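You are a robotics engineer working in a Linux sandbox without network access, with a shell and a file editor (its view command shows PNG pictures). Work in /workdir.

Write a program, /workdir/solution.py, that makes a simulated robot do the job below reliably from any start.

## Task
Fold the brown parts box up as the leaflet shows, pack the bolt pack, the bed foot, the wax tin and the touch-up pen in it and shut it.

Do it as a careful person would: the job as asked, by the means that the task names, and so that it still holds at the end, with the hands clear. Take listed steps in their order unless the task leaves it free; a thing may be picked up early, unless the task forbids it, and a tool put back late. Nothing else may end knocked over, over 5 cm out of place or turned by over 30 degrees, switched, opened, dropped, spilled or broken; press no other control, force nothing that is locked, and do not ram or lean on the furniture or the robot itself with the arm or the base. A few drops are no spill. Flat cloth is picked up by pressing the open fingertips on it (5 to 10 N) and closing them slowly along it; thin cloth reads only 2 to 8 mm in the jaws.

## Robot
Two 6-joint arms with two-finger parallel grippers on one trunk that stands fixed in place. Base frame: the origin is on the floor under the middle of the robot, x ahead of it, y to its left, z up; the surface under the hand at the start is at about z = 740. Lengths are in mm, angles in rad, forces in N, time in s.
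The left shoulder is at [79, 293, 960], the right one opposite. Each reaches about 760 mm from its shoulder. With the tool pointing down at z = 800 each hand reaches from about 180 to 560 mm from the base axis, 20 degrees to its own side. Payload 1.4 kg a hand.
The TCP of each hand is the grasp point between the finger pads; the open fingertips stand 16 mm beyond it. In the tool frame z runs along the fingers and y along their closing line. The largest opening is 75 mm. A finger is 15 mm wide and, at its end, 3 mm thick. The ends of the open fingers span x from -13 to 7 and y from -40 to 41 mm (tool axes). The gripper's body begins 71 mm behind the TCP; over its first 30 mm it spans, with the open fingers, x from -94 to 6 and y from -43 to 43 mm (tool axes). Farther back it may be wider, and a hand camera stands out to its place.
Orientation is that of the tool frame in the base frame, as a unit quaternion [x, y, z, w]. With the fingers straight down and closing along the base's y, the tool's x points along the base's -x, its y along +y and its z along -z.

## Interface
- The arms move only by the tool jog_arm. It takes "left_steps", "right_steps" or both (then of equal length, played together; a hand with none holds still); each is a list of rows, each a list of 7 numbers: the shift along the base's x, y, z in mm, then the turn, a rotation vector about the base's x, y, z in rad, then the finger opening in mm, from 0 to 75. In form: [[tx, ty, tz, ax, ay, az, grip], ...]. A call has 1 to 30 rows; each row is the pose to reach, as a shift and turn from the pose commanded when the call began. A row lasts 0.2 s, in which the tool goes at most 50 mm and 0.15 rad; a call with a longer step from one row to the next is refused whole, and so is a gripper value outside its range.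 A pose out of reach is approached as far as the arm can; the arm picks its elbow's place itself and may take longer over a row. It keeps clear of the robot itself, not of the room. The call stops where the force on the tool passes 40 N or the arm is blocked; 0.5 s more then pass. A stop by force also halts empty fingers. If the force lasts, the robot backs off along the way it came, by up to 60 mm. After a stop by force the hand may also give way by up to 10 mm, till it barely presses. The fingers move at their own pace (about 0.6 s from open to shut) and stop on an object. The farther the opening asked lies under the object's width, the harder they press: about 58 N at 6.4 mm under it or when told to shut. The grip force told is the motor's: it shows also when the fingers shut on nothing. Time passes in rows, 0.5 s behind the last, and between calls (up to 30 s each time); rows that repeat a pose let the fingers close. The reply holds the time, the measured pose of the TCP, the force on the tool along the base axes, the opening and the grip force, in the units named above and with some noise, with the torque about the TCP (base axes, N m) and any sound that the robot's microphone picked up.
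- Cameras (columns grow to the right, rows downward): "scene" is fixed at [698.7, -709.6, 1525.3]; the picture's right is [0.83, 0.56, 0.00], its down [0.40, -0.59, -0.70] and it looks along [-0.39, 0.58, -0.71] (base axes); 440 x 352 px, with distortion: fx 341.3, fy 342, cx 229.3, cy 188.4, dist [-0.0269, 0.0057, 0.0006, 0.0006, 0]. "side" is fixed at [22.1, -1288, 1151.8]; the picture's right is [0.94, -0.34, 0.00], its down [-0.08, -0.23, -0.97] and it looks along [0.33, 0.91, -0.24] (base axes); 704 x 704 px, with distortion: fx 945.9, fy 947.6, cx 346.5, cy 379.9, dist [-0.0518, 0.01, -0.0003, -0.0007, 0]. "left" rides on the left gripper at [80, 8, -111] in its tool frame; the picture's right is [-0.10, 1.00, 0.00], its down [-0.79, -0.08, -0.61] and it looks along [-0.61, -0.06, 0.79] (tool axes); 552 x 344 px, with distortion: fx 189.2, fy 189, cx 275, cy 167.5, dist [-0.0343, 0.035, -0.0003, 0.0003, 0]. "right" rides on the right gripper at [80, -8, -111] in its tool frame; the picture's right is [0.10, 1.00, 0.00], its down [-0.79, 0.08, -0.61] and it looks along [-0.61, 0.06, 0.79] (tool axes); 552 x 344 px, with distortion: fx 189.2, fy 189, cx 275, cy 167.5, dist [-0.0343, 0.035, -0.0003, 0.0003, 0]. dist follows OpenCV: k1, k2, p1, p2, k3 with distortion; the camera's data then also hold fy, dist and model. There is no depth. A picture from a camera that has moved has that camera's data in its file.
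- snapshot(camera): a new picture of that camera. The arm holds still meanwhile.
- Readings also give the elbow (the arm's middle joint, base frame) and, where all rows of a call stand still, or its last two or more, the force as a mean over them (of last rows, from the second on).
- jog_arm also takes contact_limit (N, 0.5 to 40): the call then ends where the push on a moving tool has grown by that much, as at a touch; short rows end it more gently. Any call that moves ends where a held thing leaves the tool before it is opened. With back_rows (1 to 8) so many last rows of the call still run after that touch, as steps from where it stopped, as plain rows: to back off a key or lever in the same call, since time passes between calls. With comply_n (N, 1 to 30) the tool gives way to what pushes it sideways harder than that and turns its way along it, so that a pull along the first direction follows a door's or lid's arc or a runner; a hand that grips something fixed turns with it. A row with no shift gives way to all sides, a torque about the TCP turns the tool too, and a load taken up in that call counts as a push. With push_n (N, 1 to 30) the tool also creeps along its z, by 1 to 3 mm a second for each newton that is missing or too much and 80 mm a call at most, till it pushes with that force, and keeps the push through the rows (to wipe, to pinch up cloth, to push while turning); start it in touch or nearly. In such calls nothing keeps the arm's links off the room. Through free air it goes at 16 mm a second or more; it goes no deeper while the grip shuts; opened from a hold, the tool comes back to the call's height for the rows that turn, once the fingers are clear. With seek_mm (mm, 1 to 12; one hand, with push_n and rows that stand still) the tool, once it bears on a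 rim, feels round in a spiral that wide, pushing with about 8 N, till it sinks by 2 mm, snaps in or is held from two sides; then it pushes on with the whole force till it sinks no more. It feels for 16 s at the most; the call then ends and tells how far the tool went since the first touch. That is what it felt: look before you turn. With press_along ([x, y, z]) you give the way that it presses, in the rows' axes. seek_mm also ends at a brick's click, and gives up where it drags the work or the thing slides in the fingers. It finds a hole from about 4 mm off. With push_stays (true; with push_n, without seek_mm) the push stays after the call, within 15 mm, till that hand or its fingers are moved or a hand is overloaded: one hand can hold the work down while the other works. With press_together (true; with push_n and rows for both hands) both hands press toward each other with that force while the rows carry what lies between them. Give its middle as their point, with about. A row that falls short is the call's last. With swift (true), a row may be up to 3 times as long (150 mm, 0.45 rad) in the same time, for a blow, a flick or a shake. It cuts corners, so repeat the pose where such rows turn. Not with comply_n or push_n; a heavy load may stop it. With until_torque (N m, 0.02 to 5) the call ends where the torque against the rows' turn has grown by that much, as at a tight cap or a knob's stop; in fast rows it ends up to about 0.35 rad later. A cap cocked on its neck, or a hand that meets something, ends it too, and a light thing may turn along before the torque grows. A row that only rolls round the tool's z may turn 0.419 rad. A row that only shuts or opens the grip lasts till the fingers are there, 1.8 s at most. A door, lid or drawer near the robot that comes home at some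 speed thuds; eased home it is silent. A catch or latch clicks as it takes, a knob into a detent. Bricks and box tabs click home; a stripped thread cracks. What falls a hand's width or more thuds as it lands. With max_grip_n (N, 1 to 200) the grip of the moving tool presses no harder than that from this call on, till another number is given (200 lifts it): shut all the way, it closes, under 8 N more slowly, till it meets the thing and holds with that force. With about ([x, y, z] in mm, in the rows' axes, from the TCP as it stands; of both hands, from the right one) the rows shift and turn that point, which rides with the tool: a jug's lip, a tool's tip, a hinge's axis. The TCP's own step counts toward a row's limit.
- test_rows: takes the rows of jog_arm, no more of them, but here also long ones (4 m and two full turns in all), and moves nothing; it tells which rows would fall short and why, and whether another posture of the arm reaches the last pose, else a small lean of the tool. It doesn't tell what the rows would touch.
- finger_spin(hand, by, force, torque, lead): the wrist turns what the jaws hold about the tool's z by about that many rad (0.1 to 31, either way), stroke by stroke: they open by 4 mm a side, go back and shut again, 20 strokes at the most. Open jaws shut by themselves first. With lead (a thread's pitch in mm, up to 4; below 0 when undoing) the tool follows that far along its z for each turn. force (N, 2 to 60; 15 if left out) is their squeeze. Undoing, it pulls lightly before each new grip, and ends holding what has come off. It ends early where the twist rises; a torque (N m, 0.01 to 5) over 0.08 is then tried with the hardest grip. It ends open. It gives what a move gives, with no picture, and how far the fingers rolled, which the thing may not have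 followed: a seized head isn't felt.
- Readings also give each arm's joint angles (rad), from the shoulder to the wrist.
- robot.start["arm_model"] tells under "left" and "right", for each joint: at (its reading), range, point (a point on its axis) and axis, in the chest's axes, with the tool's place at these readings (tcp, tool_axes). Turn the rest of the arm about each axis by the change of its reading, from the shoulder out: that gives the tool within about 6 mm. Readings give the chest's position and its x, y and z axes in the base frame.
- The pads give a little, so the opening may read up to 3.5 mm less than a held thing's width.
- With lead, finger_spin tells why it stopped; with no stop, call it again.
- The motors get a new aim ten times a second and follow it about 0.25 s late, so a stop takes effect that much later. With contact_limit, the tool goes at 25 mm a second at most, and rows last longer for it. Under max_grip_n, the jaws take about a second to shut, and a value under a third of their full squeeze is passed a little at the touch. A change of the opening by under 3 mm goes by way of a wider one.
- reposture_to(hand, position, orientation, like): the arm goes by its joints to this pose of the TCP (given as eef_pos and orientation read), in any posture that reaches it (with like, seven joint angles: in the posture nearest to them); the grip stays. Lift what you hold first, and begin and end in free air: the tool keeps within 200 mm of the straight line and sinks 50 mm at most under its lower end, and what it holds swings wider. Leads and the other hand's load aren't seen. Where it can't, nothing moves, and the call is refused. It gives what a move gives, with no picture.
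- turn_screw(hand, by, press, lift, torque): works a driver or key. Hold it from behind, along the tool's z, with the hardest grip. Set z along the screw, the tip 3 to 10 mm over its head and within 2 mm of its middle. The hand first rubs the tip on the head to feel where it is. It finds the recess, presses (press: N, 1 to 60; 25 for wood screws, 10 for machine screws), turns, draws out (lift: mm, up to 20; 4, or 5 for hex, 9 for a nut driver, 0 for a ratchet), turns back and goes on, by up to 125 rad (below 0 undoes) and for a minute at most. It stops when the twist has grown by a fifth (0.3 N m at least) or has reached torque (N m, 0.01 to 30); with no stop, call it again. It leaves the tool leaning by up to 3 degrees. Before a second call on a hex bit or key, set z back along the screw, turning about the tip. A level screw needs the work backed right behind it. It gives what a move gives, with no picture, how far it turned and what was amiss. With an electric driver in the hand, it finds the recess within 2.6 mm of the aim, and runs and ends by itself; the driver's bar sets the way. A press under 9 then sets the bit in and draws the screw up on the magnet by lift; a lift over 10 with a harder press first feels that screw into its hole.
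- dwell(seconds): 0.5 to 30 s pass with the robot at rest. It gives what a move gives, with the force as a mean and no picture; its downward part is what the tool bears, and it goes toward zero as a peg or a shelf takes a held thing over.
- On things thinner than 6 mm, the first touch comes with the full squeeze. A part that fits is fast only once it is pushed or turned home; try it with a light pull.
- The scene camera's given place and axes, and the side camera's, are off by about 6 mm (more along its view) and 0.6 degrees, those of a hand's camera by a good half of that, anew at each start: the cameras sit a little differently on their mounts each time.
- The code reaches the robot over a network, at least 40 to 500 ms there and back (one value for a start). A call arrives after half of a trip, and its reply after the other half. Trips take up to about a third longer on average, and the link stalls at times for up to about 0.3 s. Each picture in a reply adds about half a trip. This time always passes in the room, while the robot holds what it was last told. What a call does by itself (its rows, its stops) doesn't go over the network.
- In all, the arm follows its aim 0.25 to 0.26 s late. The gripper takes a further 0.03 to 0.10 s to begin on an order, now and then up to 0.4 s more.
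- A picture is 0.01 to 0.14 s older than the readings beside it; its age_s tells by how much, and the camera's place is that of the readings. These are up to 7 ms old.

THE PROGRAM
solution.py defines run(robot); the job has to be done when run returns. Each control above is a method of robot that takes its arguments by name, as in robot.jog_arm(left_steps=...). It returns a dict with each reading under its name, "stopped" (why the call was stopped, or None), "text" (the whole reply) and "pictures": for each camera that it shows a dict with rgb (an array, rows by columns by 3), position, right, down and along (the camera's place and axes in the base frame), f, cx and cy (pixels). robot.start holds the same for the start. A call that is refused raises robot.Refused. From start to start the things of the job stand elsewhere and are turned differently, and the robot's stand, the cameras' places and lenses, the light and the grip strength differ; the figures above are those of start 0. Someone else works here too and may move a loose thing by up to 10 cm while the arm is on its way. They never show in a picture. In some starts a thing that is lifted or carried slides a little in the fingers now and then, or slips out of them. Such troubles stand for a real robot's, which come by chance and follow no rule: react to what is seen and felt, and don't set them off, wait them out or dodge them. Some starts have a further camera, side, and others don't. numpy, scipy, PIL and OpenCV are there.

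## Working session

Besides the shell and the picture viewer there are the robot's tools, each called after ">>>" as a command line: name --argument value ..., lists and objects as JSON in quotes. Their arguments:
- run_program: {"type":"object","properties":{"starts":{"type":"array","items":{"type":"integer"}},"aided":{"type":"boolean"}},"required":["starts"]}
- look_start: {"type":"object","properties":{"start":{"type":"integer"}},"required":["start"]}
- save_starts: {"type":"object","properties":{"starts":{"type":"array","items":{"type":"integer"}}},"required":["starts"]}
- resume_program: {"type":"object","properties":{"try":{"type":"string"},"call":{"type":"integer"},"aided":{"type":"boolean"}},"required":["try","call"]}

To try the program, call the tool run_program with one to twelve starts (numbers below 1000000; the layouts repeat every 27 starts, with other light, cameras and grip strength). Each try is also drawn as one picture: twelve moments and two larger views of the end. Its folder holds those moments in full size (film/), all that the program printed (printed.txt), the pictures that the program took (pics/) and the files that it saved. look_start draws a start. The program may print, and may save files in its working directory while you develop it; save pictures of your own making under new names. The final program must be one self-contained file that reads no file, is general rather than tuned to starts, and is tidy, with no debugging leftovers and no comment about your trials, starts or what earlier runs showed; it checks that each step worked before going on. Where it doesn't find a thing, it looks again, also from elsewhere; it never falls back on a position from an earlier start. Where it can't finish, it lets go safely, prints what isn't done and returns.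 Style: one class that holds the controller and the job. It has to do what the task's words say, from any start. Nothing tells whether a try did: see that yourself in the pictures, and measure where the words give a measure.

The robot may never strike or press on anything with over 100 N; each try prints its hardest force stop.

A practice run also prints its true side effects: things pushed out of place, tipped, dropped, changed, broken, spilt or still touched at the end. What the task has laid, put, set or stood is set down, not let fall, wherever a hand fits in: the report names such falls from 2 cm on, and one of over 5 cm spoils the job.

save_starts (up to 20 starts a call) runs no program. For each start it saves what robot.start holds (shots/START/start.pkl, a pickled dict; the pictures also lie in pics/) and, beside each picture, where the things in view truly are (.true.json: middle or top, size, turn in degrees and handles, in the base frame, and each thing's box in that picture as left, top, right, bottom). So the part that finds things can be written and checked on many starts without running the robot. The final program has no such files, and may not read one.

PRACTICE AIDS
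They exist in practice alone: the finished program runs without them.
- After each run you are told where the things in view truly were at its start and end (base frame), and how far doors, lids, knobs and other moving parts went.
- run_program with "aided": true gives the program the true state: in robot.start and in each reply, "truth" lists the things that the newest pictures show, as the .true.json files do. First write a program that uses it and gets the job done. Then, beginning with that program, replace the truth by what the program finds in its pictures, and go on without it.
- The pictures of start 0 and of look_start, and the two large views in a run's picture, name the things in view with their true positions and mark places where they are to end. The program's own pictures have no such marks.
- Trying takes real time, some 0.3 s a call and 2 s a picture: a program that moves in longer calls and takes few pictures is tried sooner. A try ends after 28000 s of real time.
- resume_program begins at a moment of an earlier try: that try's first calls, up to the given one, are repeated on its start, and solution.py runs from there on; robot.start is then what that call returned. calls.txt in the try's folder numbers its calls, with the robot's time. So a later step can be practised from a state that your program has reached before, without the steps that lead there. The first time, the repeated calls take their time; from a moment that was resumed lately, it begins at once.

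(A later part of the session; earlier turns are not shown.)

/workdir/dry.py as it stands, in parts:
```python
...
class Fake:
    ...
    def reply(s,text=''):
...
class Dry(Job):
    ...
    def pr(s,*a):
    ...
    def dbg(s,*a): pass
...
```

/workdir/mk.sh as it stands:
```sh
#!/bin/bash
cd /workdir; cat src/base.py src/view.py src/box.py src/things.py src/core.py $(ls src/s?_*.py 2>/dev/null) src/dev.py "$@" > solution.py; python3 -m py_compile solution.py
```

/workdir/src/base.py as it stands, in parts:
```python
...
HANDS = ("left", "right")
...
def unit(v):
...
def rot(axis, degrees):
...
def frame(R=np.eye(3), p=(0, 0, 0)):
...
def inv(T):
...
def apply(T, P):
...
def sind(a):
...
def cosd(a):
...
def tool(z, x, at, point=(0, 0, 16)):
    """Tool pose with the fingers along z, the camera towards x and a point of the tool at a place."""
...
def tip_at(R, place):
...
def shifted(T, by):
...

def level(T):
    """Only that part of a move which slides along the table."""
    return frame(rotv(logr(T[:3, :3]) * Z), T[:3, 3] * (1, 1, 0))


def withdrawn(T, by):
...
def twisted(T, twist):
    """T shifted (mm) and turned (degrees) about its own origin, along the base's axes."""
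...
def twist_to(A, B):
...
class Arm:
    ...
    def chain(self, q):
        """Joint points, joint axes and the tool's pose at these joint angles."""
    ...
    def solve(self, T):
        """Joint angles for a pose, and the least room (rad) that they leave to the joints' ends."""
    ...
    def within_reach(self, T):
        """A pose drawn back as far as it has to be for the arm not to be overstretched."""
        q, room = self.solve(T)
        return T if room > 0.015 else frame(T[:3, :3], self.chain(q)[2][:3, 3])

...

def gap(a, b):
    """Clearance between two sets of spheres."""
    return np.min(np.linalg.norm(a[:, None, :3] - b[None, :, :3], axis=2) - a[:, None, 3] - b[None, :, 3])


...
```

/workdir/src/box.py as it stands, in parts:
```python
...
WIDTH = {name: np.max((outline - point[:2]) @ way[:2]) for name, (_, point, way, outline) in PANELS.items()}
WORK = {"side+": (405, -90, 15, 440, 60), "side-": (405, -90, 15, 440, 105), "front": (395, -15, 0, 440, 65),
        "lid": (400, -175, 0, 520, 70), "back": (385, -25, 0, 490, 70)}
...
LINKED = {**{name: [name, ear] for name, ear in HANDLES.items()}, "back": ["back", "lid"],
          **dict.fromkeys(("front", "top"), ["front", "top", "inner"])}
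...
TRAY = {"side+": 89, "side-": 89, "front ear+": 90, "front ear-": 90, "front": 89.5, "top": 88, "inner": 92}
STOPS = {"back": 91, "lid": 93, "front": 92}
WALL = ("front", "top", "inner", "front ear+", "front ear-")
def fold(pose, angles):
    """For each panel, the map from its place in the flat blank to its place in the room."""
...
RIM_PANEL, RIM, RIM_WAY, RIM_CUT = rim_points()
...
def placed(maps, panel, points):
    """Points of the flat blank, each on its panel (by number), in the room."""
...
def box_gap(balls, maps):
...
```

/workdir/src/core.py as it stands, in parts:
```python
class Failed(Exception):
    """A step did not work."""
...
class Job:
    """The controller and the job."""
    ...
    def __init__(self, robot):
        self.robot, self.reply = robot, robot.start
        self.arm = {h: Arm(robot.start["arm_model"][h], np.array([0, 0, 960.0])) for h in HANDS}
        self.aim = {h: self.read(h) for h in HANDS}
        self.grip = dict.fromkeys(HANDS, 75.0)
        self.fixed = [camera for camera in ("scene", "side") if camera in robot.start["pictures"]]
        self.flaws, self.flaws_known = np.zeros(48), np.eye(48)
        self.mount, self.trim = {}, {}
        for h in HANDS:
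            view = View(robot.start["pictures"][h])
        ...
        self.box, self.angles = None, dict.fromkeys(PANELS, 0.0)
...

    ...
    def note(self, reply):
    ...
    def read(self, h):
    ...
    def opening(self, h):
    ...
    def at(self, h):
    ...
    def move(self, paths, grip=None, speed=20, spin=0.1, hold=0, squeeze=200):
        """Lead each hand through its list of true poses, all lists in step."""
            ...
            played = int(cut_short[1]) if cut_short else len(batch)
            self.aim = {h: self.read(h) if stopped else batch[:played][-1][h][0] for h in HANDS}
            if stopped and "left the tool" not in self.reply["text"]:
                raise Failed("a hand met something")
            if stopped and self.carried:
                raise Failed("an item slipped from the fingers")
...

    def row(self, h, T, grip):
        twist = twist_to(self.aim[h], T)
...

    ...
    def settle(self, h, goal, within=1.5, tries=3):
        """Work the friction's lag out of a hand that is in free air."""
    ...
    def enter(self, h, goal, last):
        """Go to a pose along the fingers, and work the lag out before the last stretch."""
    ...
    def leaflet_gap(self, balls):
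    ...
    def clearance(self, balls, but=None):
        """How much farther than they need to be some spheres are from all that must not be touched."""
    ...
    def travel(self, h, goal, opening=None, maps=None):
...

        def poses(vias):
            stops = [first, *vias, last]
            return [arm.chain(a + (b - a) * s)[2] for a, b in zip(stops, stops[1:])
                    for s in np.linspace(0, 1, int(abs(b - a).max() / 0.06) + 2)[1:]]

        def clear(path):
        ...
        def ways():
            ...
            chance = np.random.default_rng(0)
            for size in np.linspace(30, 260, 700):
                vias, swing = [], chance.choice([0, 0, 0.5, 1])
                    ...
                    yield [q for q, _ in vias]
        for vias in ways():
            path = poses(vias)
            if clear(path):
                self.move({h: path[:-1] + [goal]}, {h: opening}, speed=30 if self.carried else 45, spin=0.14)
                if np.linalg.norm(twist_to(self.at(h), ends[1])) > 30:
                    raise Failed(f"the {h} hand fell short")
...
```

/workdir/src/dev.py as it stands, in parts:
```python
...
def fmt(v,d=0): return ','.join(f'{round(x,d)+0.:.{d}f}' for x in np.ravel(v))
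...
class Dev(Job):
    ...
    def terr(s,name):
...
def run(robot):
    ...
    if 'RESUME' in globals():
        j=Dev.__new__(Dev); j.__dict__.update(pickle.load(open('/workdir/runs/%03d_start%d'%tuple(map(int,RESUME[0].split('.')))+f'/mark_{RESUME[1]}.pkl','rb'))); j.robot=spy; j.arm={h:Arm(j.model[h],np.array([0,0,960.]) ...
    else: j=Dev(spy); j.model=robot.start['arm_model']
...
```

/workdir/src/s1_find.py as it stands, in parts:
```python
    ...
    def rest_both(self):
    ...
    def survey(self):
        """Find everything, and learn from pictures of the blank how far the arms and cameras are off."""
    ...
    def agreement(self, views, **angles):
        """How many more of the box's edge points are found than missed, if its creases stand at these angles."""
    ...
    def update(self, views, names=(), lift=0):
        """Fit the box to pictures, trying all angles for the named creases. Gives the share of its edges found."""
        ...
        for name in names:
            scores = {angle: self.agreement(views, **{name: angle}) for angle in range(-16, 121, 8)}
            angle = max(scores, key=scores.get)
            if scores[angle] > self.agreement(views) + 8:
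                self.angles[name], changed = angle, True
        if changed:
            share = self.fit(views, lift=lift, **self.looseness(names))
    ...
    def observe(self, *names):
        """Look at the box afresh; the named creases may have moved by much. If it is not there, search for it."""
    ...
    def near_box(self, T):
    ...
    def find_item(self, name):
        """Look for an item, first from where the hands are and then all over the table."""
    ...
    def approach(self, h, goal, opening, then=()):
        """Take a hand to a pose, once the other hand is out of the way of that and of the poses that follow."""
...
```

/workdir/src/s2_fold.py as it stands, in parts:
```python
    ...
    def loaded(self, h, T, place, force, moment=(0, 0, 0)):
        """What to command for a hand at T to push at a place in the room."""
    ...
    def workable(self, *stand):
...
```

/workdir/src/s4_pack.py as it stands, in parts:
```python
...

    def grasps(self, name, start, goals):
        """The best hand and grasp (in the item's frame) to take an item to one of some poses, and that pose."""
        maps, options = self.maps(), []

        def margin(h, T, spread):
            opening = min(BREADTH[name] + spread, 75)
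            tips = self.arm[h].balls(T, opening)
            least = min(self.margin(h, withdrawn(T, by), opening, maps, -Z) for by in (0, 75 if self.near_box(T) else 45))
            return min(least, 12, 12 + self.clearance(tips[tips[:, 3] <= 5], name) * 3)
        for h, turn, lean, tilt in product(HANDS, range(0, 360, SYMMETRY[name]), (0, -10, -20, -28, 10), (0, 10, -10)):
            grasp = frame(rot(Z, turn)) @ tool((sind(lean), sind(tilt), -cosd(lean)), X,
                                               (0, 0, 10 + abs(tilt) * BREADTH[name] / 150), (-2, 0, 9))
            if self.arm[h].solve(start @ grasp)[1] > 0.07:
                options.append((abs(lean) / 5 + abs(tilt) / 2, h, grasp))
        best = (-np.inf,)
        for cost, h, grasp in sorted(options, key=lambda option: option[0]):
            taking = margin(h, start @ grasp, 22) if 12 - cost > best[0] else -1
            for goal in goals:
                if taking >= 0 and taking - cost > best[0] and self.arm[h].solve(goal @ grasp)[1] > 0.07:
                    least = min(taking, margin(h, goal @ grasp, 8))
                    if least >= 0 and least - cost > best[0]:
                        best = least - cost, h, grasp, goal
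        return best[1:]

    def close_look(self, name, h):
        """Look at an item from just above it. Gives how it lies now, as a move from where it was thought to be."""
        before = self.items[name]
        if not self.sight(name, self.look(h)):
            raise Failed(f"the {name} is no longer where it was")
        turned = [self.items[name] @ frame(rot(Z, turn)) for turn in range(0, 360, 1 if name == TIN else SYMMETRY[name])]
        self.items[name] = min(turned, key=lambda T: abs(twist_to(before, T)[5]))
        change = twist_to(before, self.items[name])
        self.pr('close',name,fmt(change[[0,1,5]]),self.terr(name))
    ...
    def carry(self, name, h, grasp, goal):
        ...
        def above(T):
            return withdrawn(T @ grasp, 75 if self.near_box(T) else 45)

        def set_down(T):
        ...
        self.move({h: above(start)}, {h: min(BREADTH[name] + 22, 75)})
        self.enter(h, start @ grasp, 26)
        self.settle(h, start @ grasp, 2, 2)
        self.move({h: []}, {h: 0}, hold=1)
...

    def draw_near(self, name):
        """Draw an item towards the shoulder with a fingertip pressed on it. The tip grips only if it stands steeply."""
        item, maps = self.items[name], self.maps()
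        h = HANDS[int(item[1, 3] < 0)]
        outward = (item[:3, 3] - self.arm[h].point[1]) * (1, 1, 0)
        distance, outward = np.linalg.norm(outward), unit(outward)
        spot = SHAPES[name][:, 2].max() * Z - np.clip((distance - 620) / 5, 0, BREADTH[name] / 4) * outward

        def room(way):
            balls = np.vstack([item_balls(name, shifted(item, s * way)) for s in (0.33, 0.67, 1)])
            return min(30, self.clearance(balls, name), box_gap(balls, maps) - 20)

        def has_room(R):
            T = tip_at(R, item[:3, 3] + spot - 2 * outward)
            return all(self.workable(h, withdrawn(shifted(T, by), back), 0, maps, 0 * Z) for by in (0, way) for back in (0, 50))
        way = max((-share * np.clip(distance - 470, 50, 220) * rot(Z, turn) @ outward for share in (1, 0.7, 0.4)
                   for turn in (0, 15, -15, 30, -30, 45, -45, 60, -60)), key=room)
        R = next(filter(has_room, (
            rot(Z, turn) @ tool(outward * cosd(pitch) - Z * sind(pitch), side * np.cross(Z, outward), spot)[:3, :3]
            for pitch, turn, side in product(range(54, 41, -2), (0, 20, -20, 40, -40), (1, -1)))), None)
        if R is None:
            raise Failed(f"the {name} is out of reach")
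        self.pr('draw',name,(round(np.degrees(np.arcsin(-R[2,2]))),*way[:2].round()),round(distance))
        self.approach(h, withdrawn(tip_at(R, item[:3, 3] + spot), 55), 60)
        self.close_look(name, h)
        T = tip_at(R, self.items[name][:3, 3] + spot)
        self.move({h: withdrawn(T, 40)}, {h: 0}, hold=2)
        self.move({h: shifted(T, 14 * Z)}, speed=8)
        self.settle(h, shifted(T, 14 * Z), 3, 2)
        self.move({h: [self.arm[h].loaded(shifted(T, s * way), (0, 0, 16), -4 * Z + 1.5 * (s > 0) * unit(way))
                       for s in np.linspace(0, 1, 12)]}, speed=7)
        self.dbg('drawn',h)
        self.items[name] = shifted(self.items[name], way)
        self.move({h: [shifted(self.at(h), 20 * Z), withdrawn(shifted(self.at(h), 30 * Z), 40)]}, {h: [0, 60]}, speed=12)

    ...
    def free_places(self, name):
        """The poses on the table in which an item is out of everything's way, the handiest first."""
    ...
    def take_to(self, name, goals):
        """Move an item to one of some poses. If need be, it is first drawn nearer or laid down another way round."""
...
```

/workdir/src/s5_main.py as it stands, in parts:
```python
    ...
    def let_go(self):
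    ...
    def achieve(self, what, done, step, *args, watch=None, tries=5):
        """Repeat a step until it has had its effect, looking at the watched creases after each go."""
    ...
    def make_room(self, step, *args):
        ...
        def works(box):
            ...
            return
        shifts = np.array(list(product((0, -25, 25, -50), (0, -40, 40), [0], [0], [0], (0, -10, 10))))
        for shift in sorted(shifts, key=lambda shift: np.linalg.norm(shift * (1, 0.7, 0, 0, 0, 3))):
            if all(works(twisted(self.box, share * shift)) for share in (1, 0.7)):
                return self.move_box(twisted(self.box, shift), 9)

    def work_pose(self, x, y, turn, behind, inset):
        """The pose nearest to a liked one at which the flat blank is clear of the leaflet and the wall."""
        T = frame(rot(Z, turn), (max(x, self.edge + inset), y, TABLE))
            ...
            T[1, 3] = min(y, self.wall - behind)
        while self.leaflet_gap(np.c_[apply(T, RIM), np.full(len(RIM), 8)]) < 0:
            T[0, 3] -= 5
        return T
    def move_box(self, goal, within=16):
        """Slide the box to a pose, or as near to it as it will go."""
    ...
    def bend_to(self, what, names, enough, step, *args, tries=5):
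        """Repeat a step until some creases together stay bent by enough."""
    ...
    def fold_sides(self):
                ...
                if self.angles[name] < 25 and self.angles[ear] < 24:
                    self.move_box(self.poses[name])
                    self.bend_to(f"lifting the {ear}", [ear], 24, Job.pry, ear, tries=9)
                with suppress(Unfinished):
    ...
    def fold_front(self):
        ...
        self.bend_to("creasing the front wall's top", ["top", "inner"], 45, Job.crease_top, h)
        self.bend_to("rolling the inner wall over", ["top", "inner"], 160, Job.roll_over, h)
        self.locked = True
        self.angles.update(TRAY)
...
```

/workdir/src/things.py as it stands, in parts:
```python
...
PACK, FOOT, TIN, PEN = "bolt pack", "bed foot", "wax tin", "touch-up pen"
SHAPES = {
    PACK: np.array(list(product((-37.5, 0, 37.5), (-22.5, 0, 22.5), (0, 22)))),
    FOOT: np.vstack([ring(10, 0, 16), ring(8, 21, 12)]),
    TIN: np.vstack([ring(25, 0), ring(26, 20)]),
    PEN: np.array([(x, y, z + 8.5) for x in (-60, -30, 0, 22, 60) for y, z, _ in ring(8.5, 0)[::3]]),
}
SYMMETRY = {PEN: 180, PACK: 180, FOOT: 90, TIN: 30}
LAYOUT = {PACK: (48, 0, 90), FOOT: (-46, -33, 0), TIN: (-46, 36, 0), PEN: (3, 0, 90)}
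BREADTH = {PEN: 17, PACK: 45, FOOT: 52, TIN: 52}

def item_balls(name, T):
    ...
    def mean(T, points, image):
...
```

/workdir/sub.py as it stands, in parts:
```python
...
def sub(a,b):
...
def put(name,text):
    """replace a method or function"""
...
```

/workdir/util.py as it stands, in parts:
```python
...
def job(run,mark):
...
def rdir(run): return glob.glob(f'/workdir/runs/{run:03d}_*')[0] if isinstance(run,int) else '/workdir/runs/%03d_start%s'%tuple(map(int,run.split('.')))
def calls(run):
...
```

```bash
cd /workdir && grep -h -B1 OOR runs/078*/log.txt | cut -c1-200; sed -n '/== raising the front wall #0/,/== folding the wing+/p' runs/078_start123/log.txt | cut -c1-210; sed -n '/    def sharpen(/,$p' src/s2_fold.py
```

```text
con l 0.69 -1,1,-2
  !! 93 ["left OOR: row 4 (row 4: the arm would meet the robot's body; short by 6.0 mm and 0.0 rad)"]
  !! 94 ["left OOR: row 2 (row 2: the arm would meet the robot's body; short by 3.0 mm and 0.0 rad)"]
  !! 96 ["left OOR: row 2 (row 2: the arm would meet the robot's body; short by 5.0 mm and 0.0 rad)"]
  !! 97 ["left OOR: row 1 (row 1: the arm would meet the robot's body; short by 5.0 mm and 0.0 rad)"]
--
raising the front wall: the box is no longer where it was
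  !! 414 ['left OOR: row 4 (row 4: joint 4 at its end (1 is at the shoulder); short by 11.0 mm and 0.0 rad)']
--
item bed foot 456,-509 err -8,-1,-1 z751
  !! 868 ['left OOR: row 20 (row 20: joint 4 at its end (1 is at the shoulder); short by 11.0 mm and 0.017 rad)']
== raising the front wall #0 M356 t=620 real=579 cpu=45
bend inner ('right', 1, 0, 0) -55 -45 tilt 25 ('left', -1, 30, 0) -7
con l 0.83 -2,4,-4
375 obs 0.63 box 366,-5,-1 mv -23,6,-22,1,8,-1 err -8,4,7,1 s+=60(83)
con r 0.59 3,-5,-2
381 obs 0.47 box 366,-5,-1 mv 0,0,0 err 7,-6,19,1 s+=60(83)
raising the front wall: the box is no longer where it was
390 obs 0.90 box 402,-18,1 mv 2,-7,0 err -9,1,1,0 front=-1(-2) top=2(1) inner=-2(1)
== raising the front wall #1 M386 t=652 real=611 cpu=48
bend inner ('right', 1, 0, 0) -55 -45 tilt 25 ('left', -1, 30, -45) -8
con l 0.78 -9,6,-6
403 obs 0.61 box 374,-19,1 mv -17,-1,-17,0,9,1 err -14,16,-2,-1 s-=74(86)
con r 0.69 -3,8,-16
409 obs 0.48 box 374,-19,1 mv 0,0,0 err 10,3,14,0
raising the front wall: the box is no longer where it was
  !! 414 ['left OOR: row 4 (row 4: joint 4 at its end (1 is at the shoulder); short by 11.0 mm and 0.0 rad)']
419 obs 0.92 box 412,-23,2 mv 10,-5,1 err -9,3,1,1 front=0(-2) top=2(1) inner=-3(1)
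== raising the front wall #2 M415 t=677 real=639 cpu=51
bend inner ('right', 1, 0, 0) -55 -45 tilt 25 ('left', -1, 30, -45) -8
con l 0.78 -13,9,-12
425 obs 0.91 box 412,-22,2 mv -1,1,0 err -9,2,0,1
439 obs 0.78 box 380,-25,1 mv -21,-2,-12,1,4,0 err -3,7,3,1 be-=97(89)
con r 0.84 -2,-2,-5
stance left 13 z 0.2,-0.4,-0.9 cam -0.9,0.3,-0.3
con l 0.82 -8,-5,-3
465 obs 0.92 box 395,-19,1 mv 7,5,-1 err -6,2,-1,0 front=32(30) top=-1(3) inner=9(8)
== creasing the front wall's top #0 M461 t=731 real=692 cpu=55
con r 0.95 1,0,1
483 obs 0.95 box 395,-19,1 mv 0,0,0 err -7,2,-1,1 front=31(31) top=46(43) inner=3(6)
== rolling the inner wall over #0 M479 t=756 real=716 cpu=57
stance left 13 z 0.2,-0.4,-0.9 cam -0.9,0.3,-0.3
con l 0.81 2,1,-2
con r 0.85 0,4,-2
  !! 511 ['stopped in row 2 (right hand): the force on the tool passed its limit at 40 N (the readings are from after the stop); the commande']
rolling the inner wall over: a hand met something
517 obs 0.86 box 397,-22,1 mv 2,-3,0 err -8,1,-1,0 front=92(90) top=53(96) inner=64(23) fe+=82(90)
== rolling the inner wall over #1 M513 t=796 real=753 cpu=59
stance left 13 z 0.2,-0.4,-0.9 cam -0.9,0.3,-0.3
con l 0.68 -2,-4,0
con r 0.50 5,0,-1
531 obs 0.72 box 397,-16,1 mv 0,6,0 err -8,1,-1,0 front=92(50) inner=66(10) fe+=79(87) fe-=77(84)
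rolling the inner wall over: the inner wall did not go down
563 obs 0.86 box 397,-16,1 mv 0,0,0 err -8,2,-1,0 front=56(50) top=11(56) inner=53(11) fe+=78(87) fe-=78(84)
== rolling the inner wall over #2 M559 t=847 real=802 cpu=62
stance left 13 z 0.2,-0.4,-0.9 cam -0.9,0.3,-0.3
con l 0.91 -1,2,-1
con r 0.67 7,1,1
  !! 595 ['stopped in row 1 (right hand): the held thing left the tool; the commanded pose is now the measured one']
597 rock up r tip -3,-97,17 g 14.9/0 | dB -8,1,-1,1 be+=80 be-=89 front=90 fe+=90 fe-=90 inner=109 s+=90 s-=88 top=69
600 rock 26 r tip -2,-97,15 g 8.9/27 | dB -8,0,-1,1 top=71
602 rock 18 r tip -2,-97,14 g 9.0/21 | dB -8,0,-1,1 inner=107 top=73
  !! 603 ['heard: click, click']
604 rock 12 r tip -2,-97,12 g 9.0/12 | dB -8,0,-1,1 inner=101 top=80
612 obs 0.86 box 397,-18,1 mv 0,-2,0 err -8,2,-1,1 front=91(90) top=122(79) inner=66(100)
== sliding the box #0 M608 t=901 real=858 cpu=65
stance right 15 z 0.2,0.3,-0.9 cam -0.8,-0.4,-0.3
con r 0.97 1,-2,1
stance left 15 z 0.2,-0.3,-0.9 cam -0.8,0.4,-0.3
con l 0.93 2,1,1
630 obs 0.93 box 408,-162,-1 mv 8,13,-1 err -6,2,0,1 top=88(79) inner=92(100)
== folding the wing+ #0 M626 t=928 real=882 cpu=66
    def sharpen(self, name):
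        """Press a standing panel nearly flat on its parent with one finger, while the other pins the parent."""
        width, start, goal = WIDTH[name], self.angles[name], 157 + 5 * self.attempt
        back = min(width + 12, 68 - width * cosd(start))
        reach = min(width - 11, 0.62 * back)
        top = np.degrees(np.arcsin(reach / back))

        def fits(style, roll):
            T = self.astride(name, style, roll, back / 2, 1.5, back)
            return (self.workable(style[0], T, back, self.maps(), -PRESS * Z, [name])
                    and self.arm[style[0]].solve(withdrawn(T, 70))[1] > 0.06)

        def pose(roll, opening, press=0, twist=0, behind=back):
            T = self.astride(name, style, roll, opening / 2, 1.5, behind)
            return self.loaded(h, T, point - behind * way, -press * Z, twist * axis)
        style, hi = self.ranked(name, lambda style, roll: fits(style, roll) and (roll != 10 or fits(style, 0)), top)[0]
        self.pr('sharpen',name,style,0,round(hi))
        h, (point, axis, way) = style[0], self.crease(name, style[3])
        self.approach(h, withdrawn(pose(0, 75), 65), 75, [pose(top, back, PRESS)])
        self.confirm(h)
        self.move({h: withdrawn(pose(0, 75), 8)}, speed=12)
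        self.settle(h, withdrawn(pose(0, 75), 8), 1)
        self.move({h: [shifted(pose(0, 75), -2 * Z), pose(0, 75, PRESS)]}, speed=8)
        steps = [(roll, back * cosd(roll) + 2) for roll in (0, 0.6 * top, top)]
        for angle in np.linspace(90 + top, goal, 5)[1:]:
            x, z = back + reach * cosd(angle), reach * sind(angle)
            steps.append((np.degrees(np.arctan2(z, x)), np.hypot(x, z)))
        for roll, opening in steps:
            self.move({h: pose(roll, opening, PRESS)}, {h: opening})
        self.wait(HOLD)
        self.dbg('sharp',h)
        self.move({h: withdrawn(pose(10, 75, behind=back - 3), 6)}, {h: 75}, speed=12)
        self.move({h: withdrawn(pose(5, 75, behind=back - 3), 65)})
        self.angles[name] = 90

    def front_maps(self, front, curl):
        top = min(0.78 * curl, 100)
        return self.maps(front=front, top=top, inner=curl - top)

    def lift_front(self, h):
        """Lead the front wall up by the inner wall, while the other hand pins the base."""
        style = (h, 1, 0, 0)
        grasp = inv(self.maps(inner=45)["inner"]) @ self.held("inner", style, -45)

        def pose(front, push=0):
            maps = self.maps(front=front, top=0, inner=max(45 - front, 20))
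            return self.arm[h].loaded(maps["inner"] @ grasp, (0, 0, 16), push * maps["front"][:3, 2])
        if self.angles["front"] + self.angles["top"] + self.angles["inner"] < 25:
            self.hand_over("inner", [(style, -45)])
        else:
            self.pinch("inner", style, -45)
        self.pin(other_hand(h), (0, 35), beside=[pose(62, 4)], make_way=False)
        self.move({h: [pose(front, 4) for front in np.linspace(8, 62, 10)]})
        self.dbg('lifted',h)
        self.move({h: [pose(front) for front in np.linspace(55, 30, 5)]})
        self.fingers(h, 30)
        self.move({h: withdrawn(pose(30), 50)})
        self.unpin(other_hand(h))
        self.angles.update(front=28, inner=20)

    def crease_top(self, h):
        """Pinch the inner wall together with the wall's top and bend both over the front wall."""
        axis = self.crease("front")[1]

        def pose(front, top, load=0):
            maps = self.maps(front=front, top=top)
            T = maps["top"] @ tool(Y, -X, (0, -148.5, 1.5))
            return self.arm[h].loaded(T, (0, 0, 16), -8 * load * Z, load * CREASE * axis)
        front = self.angles["front"]
        top = max(self.angles["top"] + self.angles["inner"], 45 - front)
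        self.approach(h, withdrawn(pose(front, top), 75), 30, [pose(22, 112, 1)])
        self.confirm(h)
        self.enter(h, pose(front, top), 62)
        self.settle(h, pose(front, top))
        self.fingers(h, 0)
        self.dbg('deep',h)
        self.move({h: [pose(22, angle, min((angle - top) / 20, 1)) for angle in np.linspace(top + 10, 112, 12)]})
        self.dbg('curled',h)
        self.move({h: [pose(front, angle) for angle in np.linspace(100, 62, 6)]})
        self.fingers(h, 36)
        self.move({h: withdrawn(pose(front, 62), 75)})
        self.angles["top"] = 42

    def roll_over(self, h):
        """Roll the inner wall over the front ears with one finger and squeeze it home against the other."""
        rest = self.angles["top"] + self.angles["inner"]

        def raising(front, opening=75):
            wall = self.maps(front=front)["front"]
            R = self.box[:3, :3] @ rot(X, 60)
            outer = apply(wall, (0, -137, 0))
            T = tool(-R[:, 2], -R[:, 0], outer + opening / 2 * R[:, 1])
            push = 5 * np.clip((front - self.angles["front"]) / 35, 0, 1)
            return T, self.loaded(h, T, outer, push * (wall[:3, 2] + 0.2 * wall[:3, 1])), opening

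        def rolling(front, curl):
            maps, (foot, axis, way) = self.front_maps(front, curl), self.crease("front")
            inner, outer = apply(maps["inner"], (0, -189, 0)), apply(maps["front"], (0, -137, 0))
            across = unit(inner - outer) if inner[2] > outer[2] else -way
            opening = (inner - outer) @ across
            T = tool(np.cross(axis, across), -self.box[:3, 0], inner - opening / 2 * across)
            roll = 8.5 * np.clip((curl - rest) / 55, 0, 1) * maps["inner"][:3, 2]
            back = (0.65 * CREASE - np.cross(inner - foot, roll) @ axis) / 46 * maps["front"][:3, 2]
            ears = -2 * np.clip((front + curl - 150) / 30, 0, 1) * Z
            return T, self.loaded(h, T, foot, roll + back + ears, 0.65 * CREASE * axis), opening
        self.pin(other_hand(h), (0, 35), press=20, beside=[rolling(88, 180)[1]])
        foot, axis, way = self.crease("front")
        T, _, opening = raising(self.angles["front"] - 12)
        self.travel(h, withdrawn(T, 70), opening)
        self.confirm(h)
        self.move({h: [T] + [raising(front)[1] for front in np.linspace(self.angles["front"], 55, 5)]}, speed=10)
        trim, sink = 0, 0
        for T, aim, opening in [raising(70), raising(78), raising(78, 54)] + [rolling(*step) for step in (
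                (77, 72), (77, 84), (78, 96), (80, 108), (82, 120), (84, 135), (86, 150), (88, 165), (88, 180))]:
            for _ in range(3):
                grip = opening if abs(opening - self.grip[h]) > 3 else self.grip[h]
                self.move({h: shifted(aim, trim * way - sink * Z)}, {h: grip}, speed=10)
                miss = apply(T, (0, 0, 16)) - apply(self.at(h), (0, 0, 16))
                trim, more = np.clip(trim + miss @ way, -25, 25), np.clip(sink - miss[2], 0, 12) - sink
                sink += more
                if max(abs(miss @ way), more) < 2:
                    break
            self.dbg(f'ro want {fmt(apply(inv(self.box)@T,(0,0,16))[1:])} {opening:.0f} trim {trim:.0f},{sink:.0f}',h)
            if miss[2] < -22:
                raise Failed("the inner wall did not go down")
        # Fingers that slip down the walls in a light grip draw the inner wall's tabs into their slots.
        self.move({h: self.loaded(h, shifted(T, 6 * Z), foot, 0 * Z, CREASE * axis)}, {h: 15}, speed=5)
        self.dbg('rock up',h)
        self.fingers(h, 0)
        for squeeze in takewhile(lambda _: self.clicks < 2, (26, 18, 12, 8)):
            self.move({h: self.loaded(h, shifted(T, -3 * Z), foot, -17 * Z, CREASE * axis)}, speed=4, hold=3, squeeze=squeeze)
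            self.dbg(f'rock {squeeze}',h)
        self.move({h: self.at(h)})
        self.fingers(h, 35)
        self.move({h: withdrawn(T, 80)})
        self.unpin(other_hand(h))
        self.angles.update(TRAY)
```

```bash
cd /workdir && python3 - <<'E'
from util import *
for run,m,ns in (('78.123',479,range(492,512)),):
    j=job(run,m); C=calls(run)
    for n in ns:
        c=C[n]
        if c['name']!='jog_arm': continue
        j.reply=c['r']; T=inv(j.box)@j.at('right')
        print(n,len(c['kw']['right_steps']),fmt(c['kw']['right_steps'][-1][:3]),'tip',fmt(apply(T,(0,0,16))),'lean',fmt(np.degrees(np.arctan2(T[1,2],-T[2,2]))),'g',fmt([c['kw']['right_steps'][-1][6],j.opening('right'),j.reply['right_grip_force']]),'F',fmt(j.reply['right_wrist_force']),'L',fmt(j.reply['left_wrist_force']))
j=job('78.131',170); C=calls('78.131')
for n in range(177,184):
    c=C[n]
    if c['name']=='jog_arm': j.reply=c['r']; print(n,len(c['kw']['right_steps']),fmt(apply(inv(j.box)@j.at('right'),(0,0,16))),fmt([c['kw']['right_steps'][-1][6],j.opening('right'),j.reply['right_grip_force']]),fmt(j.reply['right_wrist_force']))
E
```

```text
493 12 -4,80,-1 tip 0,-105,68 lean 61 g 75,75,0 F 4,-4,-5 L -2,5,26
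494 2 -2,13,7 tip 0,-93,74 lean 61 g 75,75,0 F -1,-4,0 L -2,4,26
495 1 0,-4,0 tip -2,-94,75 lean 61 g 75,75,0 F 1,-2,-3 L -1,4,26
496 1 0,-3,0 tip -3,-95,75 lean 61 g 75,75,0 F 0,-2,-2 L -1,4,26
497 1 0,4,-2 tip -2,-94,75 lean 61 g 75,75,0 F 2,-4,-2 L -1,4,26
498 1 0,3,1 tip -2,-90,76 lean 61 g 75,75,0 F 2,-4,-2 L -2,4,25
499 2 0,-6,-10 tip -2,-93,74 lean 61 g 54,54,0 F -3,0,2 L -2,5,24
500 1 0,-3,-7 tip -2,-96,68 lean 62 g 54,54,0 F 1,-2,2 L -1,5,25
501 4 1,-7,-22 tip -1,-98,50 lean 48 g 48,48,1 F 3,0,2 L -3,4,25
502 1 0,4,8 tip -1,-99,54 lean 46 g 48,48,0 F 0,-2,0 L -1,4,26
503 1 0,5,0 tip -1,-95,53 lean 46 g 48,48,0 F 0,-2,-1 L -1,4,26
504 3 -2,-4,-12 tip -1,-92,50 lean 36 g 48,48,2 F 0,0,3 L -2,4,26
505 3 -4,-5,-10 tip 0,-95,44 lean 24 g 44,45,2 F -2,0,5 L -1,4,27
506 1 0,5,0 tip -1,-94,43 lean 23 g 44,45,1 F -2,0,4 L -2,4,25
507 1 0,4,0 tip 0,-93,43 lean 23 g 44,44,0 F -3,-2,5 L -2,4,26
508 3 -1,5,-4 tip -1,-94,47 lean 9 g 44,44,0 F -4,-6,12 L -2,5,26
509 1 0,6,0 tip -1,-93,47 lean 8 g 44,44,0 F 0,-6,13 L -2,4,26
510 1 0,5,0 tip -1,-92,47 lean 7 g 44,44,0 F 0,-4,11 L -1,4,26
511 2 3,11,-1 tip -1,-81,37 lean -3 g 40,40,2 F 4,1,-1 L 0,1,0
177 4 -113,-120,10 75,74,0 1,0,1
178 1 -114,-120,8 75,74,0 -3,-1,1
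179 1 -113,-119,8 75,74,0 -4,-1,1
180 1 -112,-119,8 75,74,0 -2,0,1
181 5 -112,-122,-3 75,74,0 -1,2,16
182 2 -112,-120,-3 59,59,5 0,-1,14
183 9 -114,-121,6 49,49,4 3,2,2
```

```bash
cd /workdir && python3 - <<'E'
from util import *
for run in ('78.109','78.120','78.123','78.127'):
    ms=sorted(int(f.split('_')[-1][:-4]) for f in glob.glob(rdir(run)+'/mark_*'))
    print(run,open(rdir(run)+'/log.txt').read().count('held thing'))
    for h in HANDS:
        L=np.array([twist_to(j.aim[h],j.read(h)) for j in (job(run,m) for m in ms[1:])])
        print(' ',h,' | '.join(fmt(c.mean(0)) for c in np.array_split(L,6)))
E
```

```text
78.109 1
  left -1,0,-2,0,0,0 | 0,-1,-2,0,0,0 | 0,0,-2,0,1,0 | 0,0,-2,0,0,0 | -1,-1,-2,0,0,0 | 0,1,-1,0,0,0
  right -1,1,-3,0,0,0 | 1,0,-2,0,0,0 | 0,2,-6,1,0,-1 | 0,3,-5,1,0,-1 | 2,2,-5,0,0,-1 | 2,2,-5,1,1,-1
78.120 3
  left 10,-3,-2,0,0,0 | 2,-1,-2,0,0,0 | -1,-1,-3,0,0,0 | -1,0,-2,0,0,0 | -1,-1,-2,0,0,0 | 0,1,-2,0,0,0
  right 1,0,-1,0,0,0 | 1,1,-5,1,0,-1 | 1,8,-10,2,1,-1 | 2,7,-9,3,0,0 | 2,8,-7,2,1,-1 | 3,6,-8,2,2,-1
78.123 1
  left -1,-1,-3,0,0,0 | 1,-1,-2,0,0,0 | -1,-3,-8,0,0,0 | -3,3,-5,1,0,0 | -2,3,-4,1,1,0 | 3,0,-7,0,-1,0
  right 0,-1,-1,0,0,0 | -1,-1,-1,0,0,0 | -1,0,-2,0,0,0 | 0,-1,-3,0,0,0 | 0,0,-2,0,0,0 | 0,-1,-2,0,0,0
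78.127 1
  left -1,0,-2,0,0,0 | 1,0,-1,0,0,0 | -1,-1,-2,0,0,0 | 0,-1,-3,0,0,0 | -2,-2,-2,0,0,0 | 1,0,1,0,0,0
  right 0,0,-2,0,0,0 | 2,0,-3,0,0,0 | 2,3,-5,1,0,-1 | 2,3,-4,1,0,-1 | 3,2,-4,1,-1,-1 | 3,2,-3,1,0,0
```

```bash
cd /workdir && cat sub.py && cat > e.py <<'E'
from sub import *
sub('''        """A pose drawn back as far as it has to be for the arm not to be overstretched."""
        q, room = self.solve(T)
        return T if room > 0.015 else frame(T[:3, :3], self.chain(q)[2][:3, 3])''','''        """A pose drawn back as far as it has to be for the joints to stay off their ends."""
        q, room = self.solve(T)
        return T if room > 0.015 else self.chain(np.clip(q, *(self.range + (0.015, -0.015)).T))[2]''')
sub('''        self.mount, self.trim = {}, {}
''','''        self.mount, self.trim, self.adrift = {}, {}, set()
''')
sub('''            self.aim = {h: self.read(h) if stopped else batch[:played][-1][h][0] for h in HANDS}
''','''            self.aim = {h: self.read(h) if stopped else batch[:played][-1][h][0] for h in HANDS}
            if stopped or cut_short:
                self.adrift.update(HANDS)
''')
sub('''    def row(self, h, T, grip):''','''    def anchor(self, h):
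        """Tell a hand its pose outright; a move that is cut short leaves its command not quite known."""
        T = self.aim[h]
        with suppress(self.robot.Refused):
            self.note(self.robot.reposture_to(hand=h, position=T[:3, 3].tolist(), like=self.reply[h + "_joint angles"],
                                              orientation=Rot.from_matrix(T[:3, :3]).as_quat().tolist()))
            self.adrift.discard(h)

    def row(self, h, T, grip):''')
sub('''        for vias in ways():
            path = poses(vias)
            if clear(path):
                self.move({h: path[:-1] + [goal]}, {h: opening}, speed=30 if self.carried else 45, spin=0.14)
''','''            yield from winding_way(first, last, lambda a, b: clear(poses([a, b])))
        for vias in ways():
            path = poses([first, *vias, last])
            if clear(path):
                self.move({h: path[:-1] + [goal]}, {h: opening}, speed=30 if self.carried else 45, spin=0.14)
                if h in self.adrift:
                    self.anchor(h)
''')
sub('''        def poses(vias):
            stops = [first, *vias, last]
            return''','''        def poses(stops):
            return''')
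sub("np.linspace(30, 260, 700)","np.linspace(30, 260, 400)")
sub('''def gap(a, b):''','''def winding_way(first, last, clear):
    """Grow trees of clear moves from two postures; if they meet, yield the postures of a way between the two."""
    chance, trees = np.random.default_rng(0), [[[first]], [[last]]]

    def grow(tree, target, steps):
        branch = tree[np.argmin(np.linalg.norm([(way[-1] - target) * (2, 2, 2, 1, 1, 0.5) for way in tree], axis=1))]
        for q in np.linspace(branch[-1], target, int(abs(target - branch[-1]).max() / 0.17) + 2)[1:steps + 1]:
            if not clear(branch[-1], q):
                break
            branch = branch + [q]
            tree.append(branch)
        return branch
    for turn in range(2500):
        target = first + chance.random() * (last - first) + chance.normal(size=6) * (0.5, 0.5, 0.5, 0.7, 0.7, 1)
        own = grow(trees[turn % 2], target, 3)
        met = grow(trees[1 - turn % 2], own[-1], 99)
        if np.allclose(own[-1], met[-1]):
            ahead, stops = (own + met[-2::-1])[::-1 if turn % 2 else 1], []
            while len(ahead) > 1:
                ahead = ahead[next((k for k in range(len(ahead) - 1, 1, -1) if clear(ahead[0], ahead[k])), 1):]
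                stops.append(ahead[0])
            yield stops[:-1]


def gap(a, b):''')
# vision: joint shapes
sub('''            scores = {angle: self.agreement(views, **{name: angle}) for angle in range(-16, 121, 8)}
            angle = max(scores, key=scores.get)
            if scores[angle] > self.agreement(views) + 8:
                self.angles[name], changed = angle, True
''','''            shapes = [{name: angle} for angle in range(-16, 121, 8)] + CURLS * (name == "front" and self.angles["top"] > 20)
            shape = max(shapes, key=lambda shape: self.agreement(views, **shape))
            if self.agreement(views, **shape) > self.agreement(views) + 8:
                self.angles.update(shape)
                changed = True
''')
sub('''STOPS = {''','''CURLS = [{"front": front, "top": top, "inner": inner} for front in range(26, 91, 8)
         for top, inner in ((44, 6), (56, 10), (56, 30), (60, 55), (76, 16), (96, 22), (96, 50))]
STOPS = {''')
sub('''        self.bend_to("rolling the inner wall over", ["top", "inner"], 160, Job.roll_over, h)
''','''        self.achieve("rolling the inner wall over",
                     lambda: self.clicks >= 2 or self.angles["top"] + self.angles["inner"] > 160,
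                     Job.roll_over, h, watch=LINKED["top"], tries=7)
''')
sub('''        rest = self.angles["top"] + self.angles["inner"]

        def raising''','''        if self.attempt:
            self.rest_both()
            self.observe(*LINKED["top"])
        rest = self.angles["top"] + self.angles["inner"]

        def raising''')
# work poses, make_room
sub('''    def work_pose(self, x, y, turn, behind, inset):
        """The pose nearest to a liked one at which the flat blank is clear of the leaflet and the wall."""''','''    def work_pose(self, x, y, turn, behind, inset, far_side=90):
        """The pose nearest to a liked one at which the blank is clear of the leaflet and the wall."""''')
sub('''        while self.leaflet_gap(np.c_[apply(T, RIM), np.full(len(RIM), 8)]) < 0:
''','''        rim = placed(fold(np.eye(4), {"side+": far_side}), RIM_PANEL, RIM)
        while self.leaflet_gap(np.c_[apply(T, rim), np.full(len(RIM), 8)]) < 0:
''')
sub('"side+": (405, -90, 15, 440, 60)','"side+": (405, -90, 15, 440, 60, 0)')
sub('''        shifts = np.array(list(product((0, -25, 25, -50), (0, -40, 40), [0], [0], [0], (0, -10, 10))))
        for shift in sorted(shifts, key=lambda shift: np.linalg.norm(shift * (1, 0.7, 0, 0, 0, 3))):
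            if all(works(twisted(self.box, share * shift)) for share in (1, 0.7)):
                return self.move_box(twisted(self.box, shift), 9)
''','''        shifts = np.array(list(product((0, -25, 25, -50, 38), (0, -40, 40), [0], [0], [0], (0, -10, 10))))
        tight = []
        for shift in sorted(shifts, key=lambda shift: np.linalg.norm(shift * (1, 0.7, 0, 0, 0, 3))):
            if works(twisted(self.box, shift)):
                if works(twisted(self.box, 0.7 * shift)):
                    return self.move_box(twisted(self.box, shift), 9)
                tight.append(twisted(self.box, shift))
        if tight:
            self.move_box(tight[0], 6)
''')
sub('''                    self.move_box(self.poses[name])
''','''                    self.move_box(self.poses[name], 16 if self.poses[name][0, 3] > 400 else 9)
''')
put('grasps','''    def grasps(self, name, start, goals):
        """The best hand and grasp (in the item's frame) to take an item to one of some poses, and that pose."""
        maps, options = self.maps(), []

        def margin(h, T, spread):
            opening = min(BREADTH[name] + spread, 75)
            tips = self.arm[h].balls(T, opening)
            least = min(self.margin(h, pose, opening, maps, -Z / 2) for pose in (skimming(T), self.hover(T)))
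            return min(least, 12, 12 + self.clearance(tips[tips[:, 3] <= 5], name) * 3)

        def reaches(h, T):
            return self.arm[h].solve(skimming(T))[1] > 0.07
        for turn, lean, tilt in product(range(0, 360, SYMMETRY[name]), (0, -10, -20, -28, 10), (0, 10, -10)):
            grasp = tool((sind(lean), sind(tilt), -cosd(lean)), X, (10 + abs(tilt) * BREADTH[name] / 150) * Z, (-2, 0, 9))
            options.append((abs(lean) / 5 + abs(tilt) / 2, frame(rot(Z, turn)) @ grasp))
        for turn, skew, lean, short in product(range(0, 360, SYMMETRY[name]), (0, 8, -8), (36, 43, 49, 53), {0, SLACK[name]}):
            grasp = tool(rot(Z, skew) @ (-sind(lean), 0, -cosd(lean)), -Z, (short - 2, 0, lean / 4))
            options.append((lean / 5 + abs(skew) / 2 + short / 5, frame(rot(Z, turn)) @ grasp))
        best = (-np.inf,)
        for (cost, grasp), h in product(sorted(options, key=lambda option: option[0]), HANDS):
            taking = margin(h, start @ grasp, 22) if 12 - cost > best[0] and reaches(h, start @ grasp) else -1
            for goal in goals:
                if taking >= 0 and taking - cost > best[0] and reaches(h, goal @ grasp):
                    least = min(taking, margin(h, goal @ grasp, 8))
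                    if least >= 0 and least - cost > best[0]:
                        best = least - cost, h, grasp, goal
        return best[1:]

    def hover(self, T):
        """The pose from which a hand sets out for a grasp."""
        return shifted(withdrawn(T, 75 if self.near_box(T) else 45), np.interp(T[2, 2], (-0.86, -0.6), (0, 70)) * Z)
''')
sub('''            return withdrawn(T @ grasp, 75 if self.near_box(T) else 45)
''','''            return self.hover(T @ grasp)
''')
sub('''        self.enter(h, start @ grasp, 26)
''','''        self.enter(h, start @ grasp, 26 / -grasp[2, 2])
''')
sub('''def level(T):''','''def skimming(T):
    """The pose to vet in place of one at the very end of a hand's reach, where it needs less room than elsewhere."""
    return shifted(T, (9 * Z - 9 * T[:3, 2] * (1, 1, 0)) * (T[2, 2] > -0.7))


def level(T):''')
sub('''BREADTH = {''','''SLACK = {PEN: 25, PACK: 20, FOOT: 0, TIN: 0}
BREADTH = {''')
put('draw_near','''    def draw_near(self, name):
        """Lay the fingers over the far edge of an item that cannot be grasped, at its nearer end, and rake it round."""
        item, maps = self.items[name], self.maps()
        h = HANDS[int(item[1, 3] < 0)]
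        outward = unit((item[:3, 3] - self.arm[h].point[0]) * (1, 1, 0))

        def stroke(pitch, turn, roll):
            heading, T = rot(Z, turn) @ outward, self.items[name]
            size, across = SHAPES[name].max(0), heading @ T[:3, :2]
            end = np.array([-np.sign(across[0]) * SLACK[name], 0])
            edge = np.min((size[:2] - end * np.sign(across)) / (abs(across) + 1e-6)) if SLACK[name] else size[0]
            R = tool(heading * cosd(pitch) - Z * sind(pitch), -Z, Z)[:3, :3] @ rot(Z, roll)
            return tip_at(R, apply(T, (*end, size[2])) + edge * heading + R @ (-7, 0, 14)), -(15 + pitch) * heading

        def has_room(style):
            T, way = stroke(*style)
            balls = item_balls(name, shifted(item, way))
            return (all(self.workable(h, shifted(pose, by), 0, maps, 0 * Z)
                        for pose in (skimming(T), self.hover(T)) for by in (0, way))
                    and self.clearance(balls, name) > 0 and box_gap(balls, maps) > 5)
        style = next(filter(has_room, product(range(60, 26, -1), (0, 25, -25), (0, ROLL, -ROLL))), None)
        if style is None:
            raise Failed(f"the {name} is out of reach")
        self.pr('draw',name,style,0)
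        self.approach(h, self.hover(stroke(*style)[0]), 60)
        self.close_look(name, h)
        T, way = stroke(*style)
        self.move({h: shifted(T, 18 * Z)}, {h: 0}, speed=8)
        self.settle(h, shifted(T, 18 * Z), 3, 2)
        self.move({h: [self.arm[h].loaded(shifted(T, s * way), (0, 0, 16), s * unit(way) - 1.5 * Z) for s in (0, 1)]}, speed=4)
        self.dbg('drawn',h)
        self.items[name] = shifted(self.items[name], way / 2)
        self.move({h: [shifted(self.at(h), 25 * Z), self.hover(shifted(T, way))]}, {h: [0, 60]}, speed=12)
''')
sub("if s.robot.truth: s.cheat","if s.robot.truth: s.cheat") if 0 else 0
sub("j.__dict__.setdefault('seen',dict(j.angles));","j.__dict__.setdefault('seen',dict(j.angles)); j.adrift=set(HANDS);")
E
python3 e.py; grep -n "level(" src/*.py | grep -v on_level; cat dry.py | head -50
```

```text
import glob
def sub(a,b):
    hits=[f for f in glob.glob('/workdir/src/*.py') if 'exp.py' not in f and a in open(f).read()]
    assert len(hits)==1 and open(hits[0]).read().count(a)==1,(hits,a)
    s=open(hits[0]).read(); open(hits[0],'w').write(s.replace(a,b))
def put(name,text):
    """replace a method or function"""
    import re
    pad='    ' if text.startswith('    ') or not text else ''
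    hits=[f for f in glob.glob('/workdir/src/*.py') if not f.endswith(('exp.py','dev.py')) and f'\n{pad}def {name}(' in open(f).read()]
    assert len(hits)==1,(hits,name)
    s=open(hits[0]).read(); a=s.index(f'\n{pad}def {name}(')+1
    m=re.search(r'\n\n+(?=%s)'%(r'    [^ \n]|[^ \n]' if pad else r'[^ \n]'),s[a:]); b=a+m.start()+1 if m else len(s)
    open(hits[0],'w').write(s[:a]+text+s[b:] if text else s[:a-1]+s[b:])
src/base.py:104:def level(T):
src/s2_fold.py:223:            boxes = [box @ blend(level(slip), slip, s) for box, s in zip(boxes, np.linspace(0, 1, 6))]
import os; os.environ['OMP_NUM_THREADS']=os.environ['OPENBLAS_NUM_THREADS']='1'
from util import *
class Fake:
    class Refused(Exception): pass
    truth={}; n=0
    def __init__(s,st): s.start=st; s.T={h:readpose(st,h) for h in HANDS}; s.g=dict.fromkeys(HANDS,75.); s.t=0; s.thick=5; s.warn=set()
    def reply(s,text=''):
        r=dict(stopped=None,text=text,time_s=s.t); s.n+=1
        for h in HANDS: r.update({h+'_eef_pos':s.T[h][:3,3],h+'_orientation':Rot.from_matrix(s.T[h][:3,:3]).as_quat(),h+'_opening':max(s.g[h],s.thick)})
        return r
    def dwell(s,seconds): s.t+=seconds; return s.reply()
    def jog_arm(s,left_steps,right_steps,**kw):
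        T0=dict(s.T); s.t+=.2*len(left_steps)+.8
        for rows in zip(left_steps,right_steps):
            B=[]
            for h,r in zip(HANDS,rows):
                assert 0<=r[6]<=75
                s.T[h]=twisted(T0[h],np.r_[r[:3],np.degrees(r[3:6])]); s.g[h]=r[6]; B.append(ARM[h].balls(s.T[h],r[6]))
                if ARM[h].solve(s.T[h])[1]<0: s.warn.add('OOR'+h[0])
                if stand_gap(B[-1])<0: s.warn.add('stand'+h[0])
                if s.j.leaflet_gap(B[-1])<-15: s.warn.add('leaf'+h[0])
                if (B[-1][:,1]+B[-1][:,3]).max()>s.j.wall-10: s.warn.add('wall')
            if gap(*B)<10: s.warn.add('arms')
        return s.reply()
class Dry(Job):
    loud=False
    def pr(s,*a):
        if s.loud: print(*a)
        if a[0] in('pry','bend','sharpen'): s.out.append(f'{a[0][0]}{ab(a[1])}:{a[2][0][0]}{a[3]:.0f}/{a[4]:.0f}'+(f't{a[6]}' if len(a)>5 else ''))
        elif a[0]=='draw': s.opt=a[2]; s.out.append(f'draw{a[1][-4:]}@{a[3]}:{fmt(a[2])}')
        elif a[0]=='ear': s.out.append(f'{ab(a[1])}:{a[2][2]:.0f}/{a[2][3]:.0f}')
        elif ':' in a[0]: s.out.append('<'+a[0]+'>'); raise Unfinished
    def mark(s,w):
        if s.robot.warn: s.out.append(f'!{s.what}:{s.robot.warn}'); s.robot.warn=set()
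        s.what=w; s.clicks+=2*w.startswith('locking')
    def dbg(s,*a): pass
    terr=observe=confirm=find_item=close_look=look=dbg
    trim={}; locked=False
    def glance(s,*a,**k): return 1
    def skip(s): s.box=s.poses['back']; s.angles={n:0 if n in('base','back','lid') else 88 for n in PANELS}
    def carry(s,n,h,g,goal): s.out.append(f'{n[-4:]}>{fmt(goal[:2,3])}'); s.robot.thick=BREADTH[n]; super().carry(n,h,g,goal); s.robot.thick=5
def layout(i):
    f=f'v/lay{i}.pkl'
    if not os.path.exists(f):
        s=start(i); j=Job(Fake(s)); V=[]; T=truth(i)
        for c in ('scene','left','right','side'):
            v=View(s['pictures'][c]); v.camera=c
            for h in HANDS: v.hide_fingers(j.mount[h],75) if h==c else v.hide_balls(j.arm[h].balls(j.at(h),75))
            V.append(v)
        j.find_bounds(V[:3]); j.leaflet=find_leaflet(V); o,R=boxframe(T); j.box=frame(R,o)*(np.sign(R[0,0]),1,1,1)
```

```bash
cd /workdir && sed -i 's/(0, ROLL, -ROLL)/(0, 30, -30)/' src/s4_pack.py && sed -i "s/^    def dwell(s,seconds).*/&\n    def reposture_to(s,**k): return s.reply()/; s/h+'_opening':max/h+'_joint angles':0,h+'_opening':max/" dry.py && sed -n '52,90p' dry.py && cat > x.py <<'E'
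VERBOSE=('grasp','drawn')
def anchor(s,h):
    a=twist_to(s.aim[h],s.read(h)); t=s.reply['time_s']; Job.anchor(s,h); s.pr('anchor',h,fmt(a),'->',fmt(twist_to(s.aim[h],s.read(h))),round(s.reply['time_s']-t,1),h in s.adrift)
Dev.anchor=anchor
def carry(s,name,h,grasp,goal):
    s.pr('carry',name,h,'pitch',fmt(np.degrees(np.arcsin(-grasp[2,2]))),fmt(apply(grasp,(0,0,16))),fmt(goal[:2,3])); Job.carry(s,name,h,grasp,goal)
Dev.carry=carry
def main(j):
    j.survey()
    for h in HANDS:
        j.aim[h]=twisted(j.aim[h],np.array([8,0,8,3,0,0])); j.adrift.add(h); j.rest(h)
    j.poses={'a':j.box}
    def rad(n): return np.linalg.norm(abs(j.items[n][:2,3])-(60,300))
    for name in [n for n in j.items if rad(n)>600]:
        for k in range(2):
            try:
                j.take_to(name,list(islice(j.free_places(name),64))); j.find_item(name); j.pr('done',name,fmt(j.items[name][:2,3]),j.terr(name)); break
            except Failed as e: j.pr(name,e); j.let_go()
E
./mk.sh x.py; LATE=1 STOP=8 python3 dry.py 4 7 8 10 23
```

```text
        j.items={n:frame(rot(Z,T[n]['yaw']+90*(n==PEN)),[*T[n]['centre'][:2],740]) for n in SHAPES}
        s.pop('pictures'); pickle.dump({k:v for k,v in j.__dict__.items() if k not in('robot','arm')},open(f,'wb'))
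    j=Dry.__new__(Dry); j.__dict__.update(pickle.load(open(f,'rb'))); j.arm=ARM; j.robot=Fake(j.reply); j.robot.j=j; j.out=[]; j.what=''; return j
def go(j,stages):
    try:
        for h in sorted(HANDS,key=lambda h:abs(j.at(h)[1,3])): j.rest(h)
        for st in stages: st()
    except (Failed,Unfinished) as e: j.out.append(f'GAVE UP {e}')
    j.mark(''); return ' '.join(j.out)
if __name__=='__main__':
    for i in map(int,sys.argv[1:]):
        j=layout(i); t=time.time(); S=list(j.stages().values())[1:int(os.environ.get('STOP',99))]
        if os.environ.get('LATE'): S[1:5]=[j.skip]
        o=go(j,S); print(i,o,f't={j.robot.t:.0f} n={j.robot.n} cpu={time.time()-t:.0f}',flush=True)Traceback (most recent call last):
  File "/workdir/dry.py", line 65, in <module>
    o=go(j,S); print(i,o,f't={j.robot.t:.0f} n={j.robot.n} cpu={time.time()-t:.0f}',flush=True)
  File "/workdir/dry.py", line 57, in go
    for h in sorted(HANDS,key=lambda h:abs(j.at(h)[1,3])): j.rest(h)
                                                           ~~~~~~^^^
  File "<string>", line 806, in rest
  File "<string>", line 747, in travel
AttributeError: 'Dry' object has no attribute 'adrift'
```

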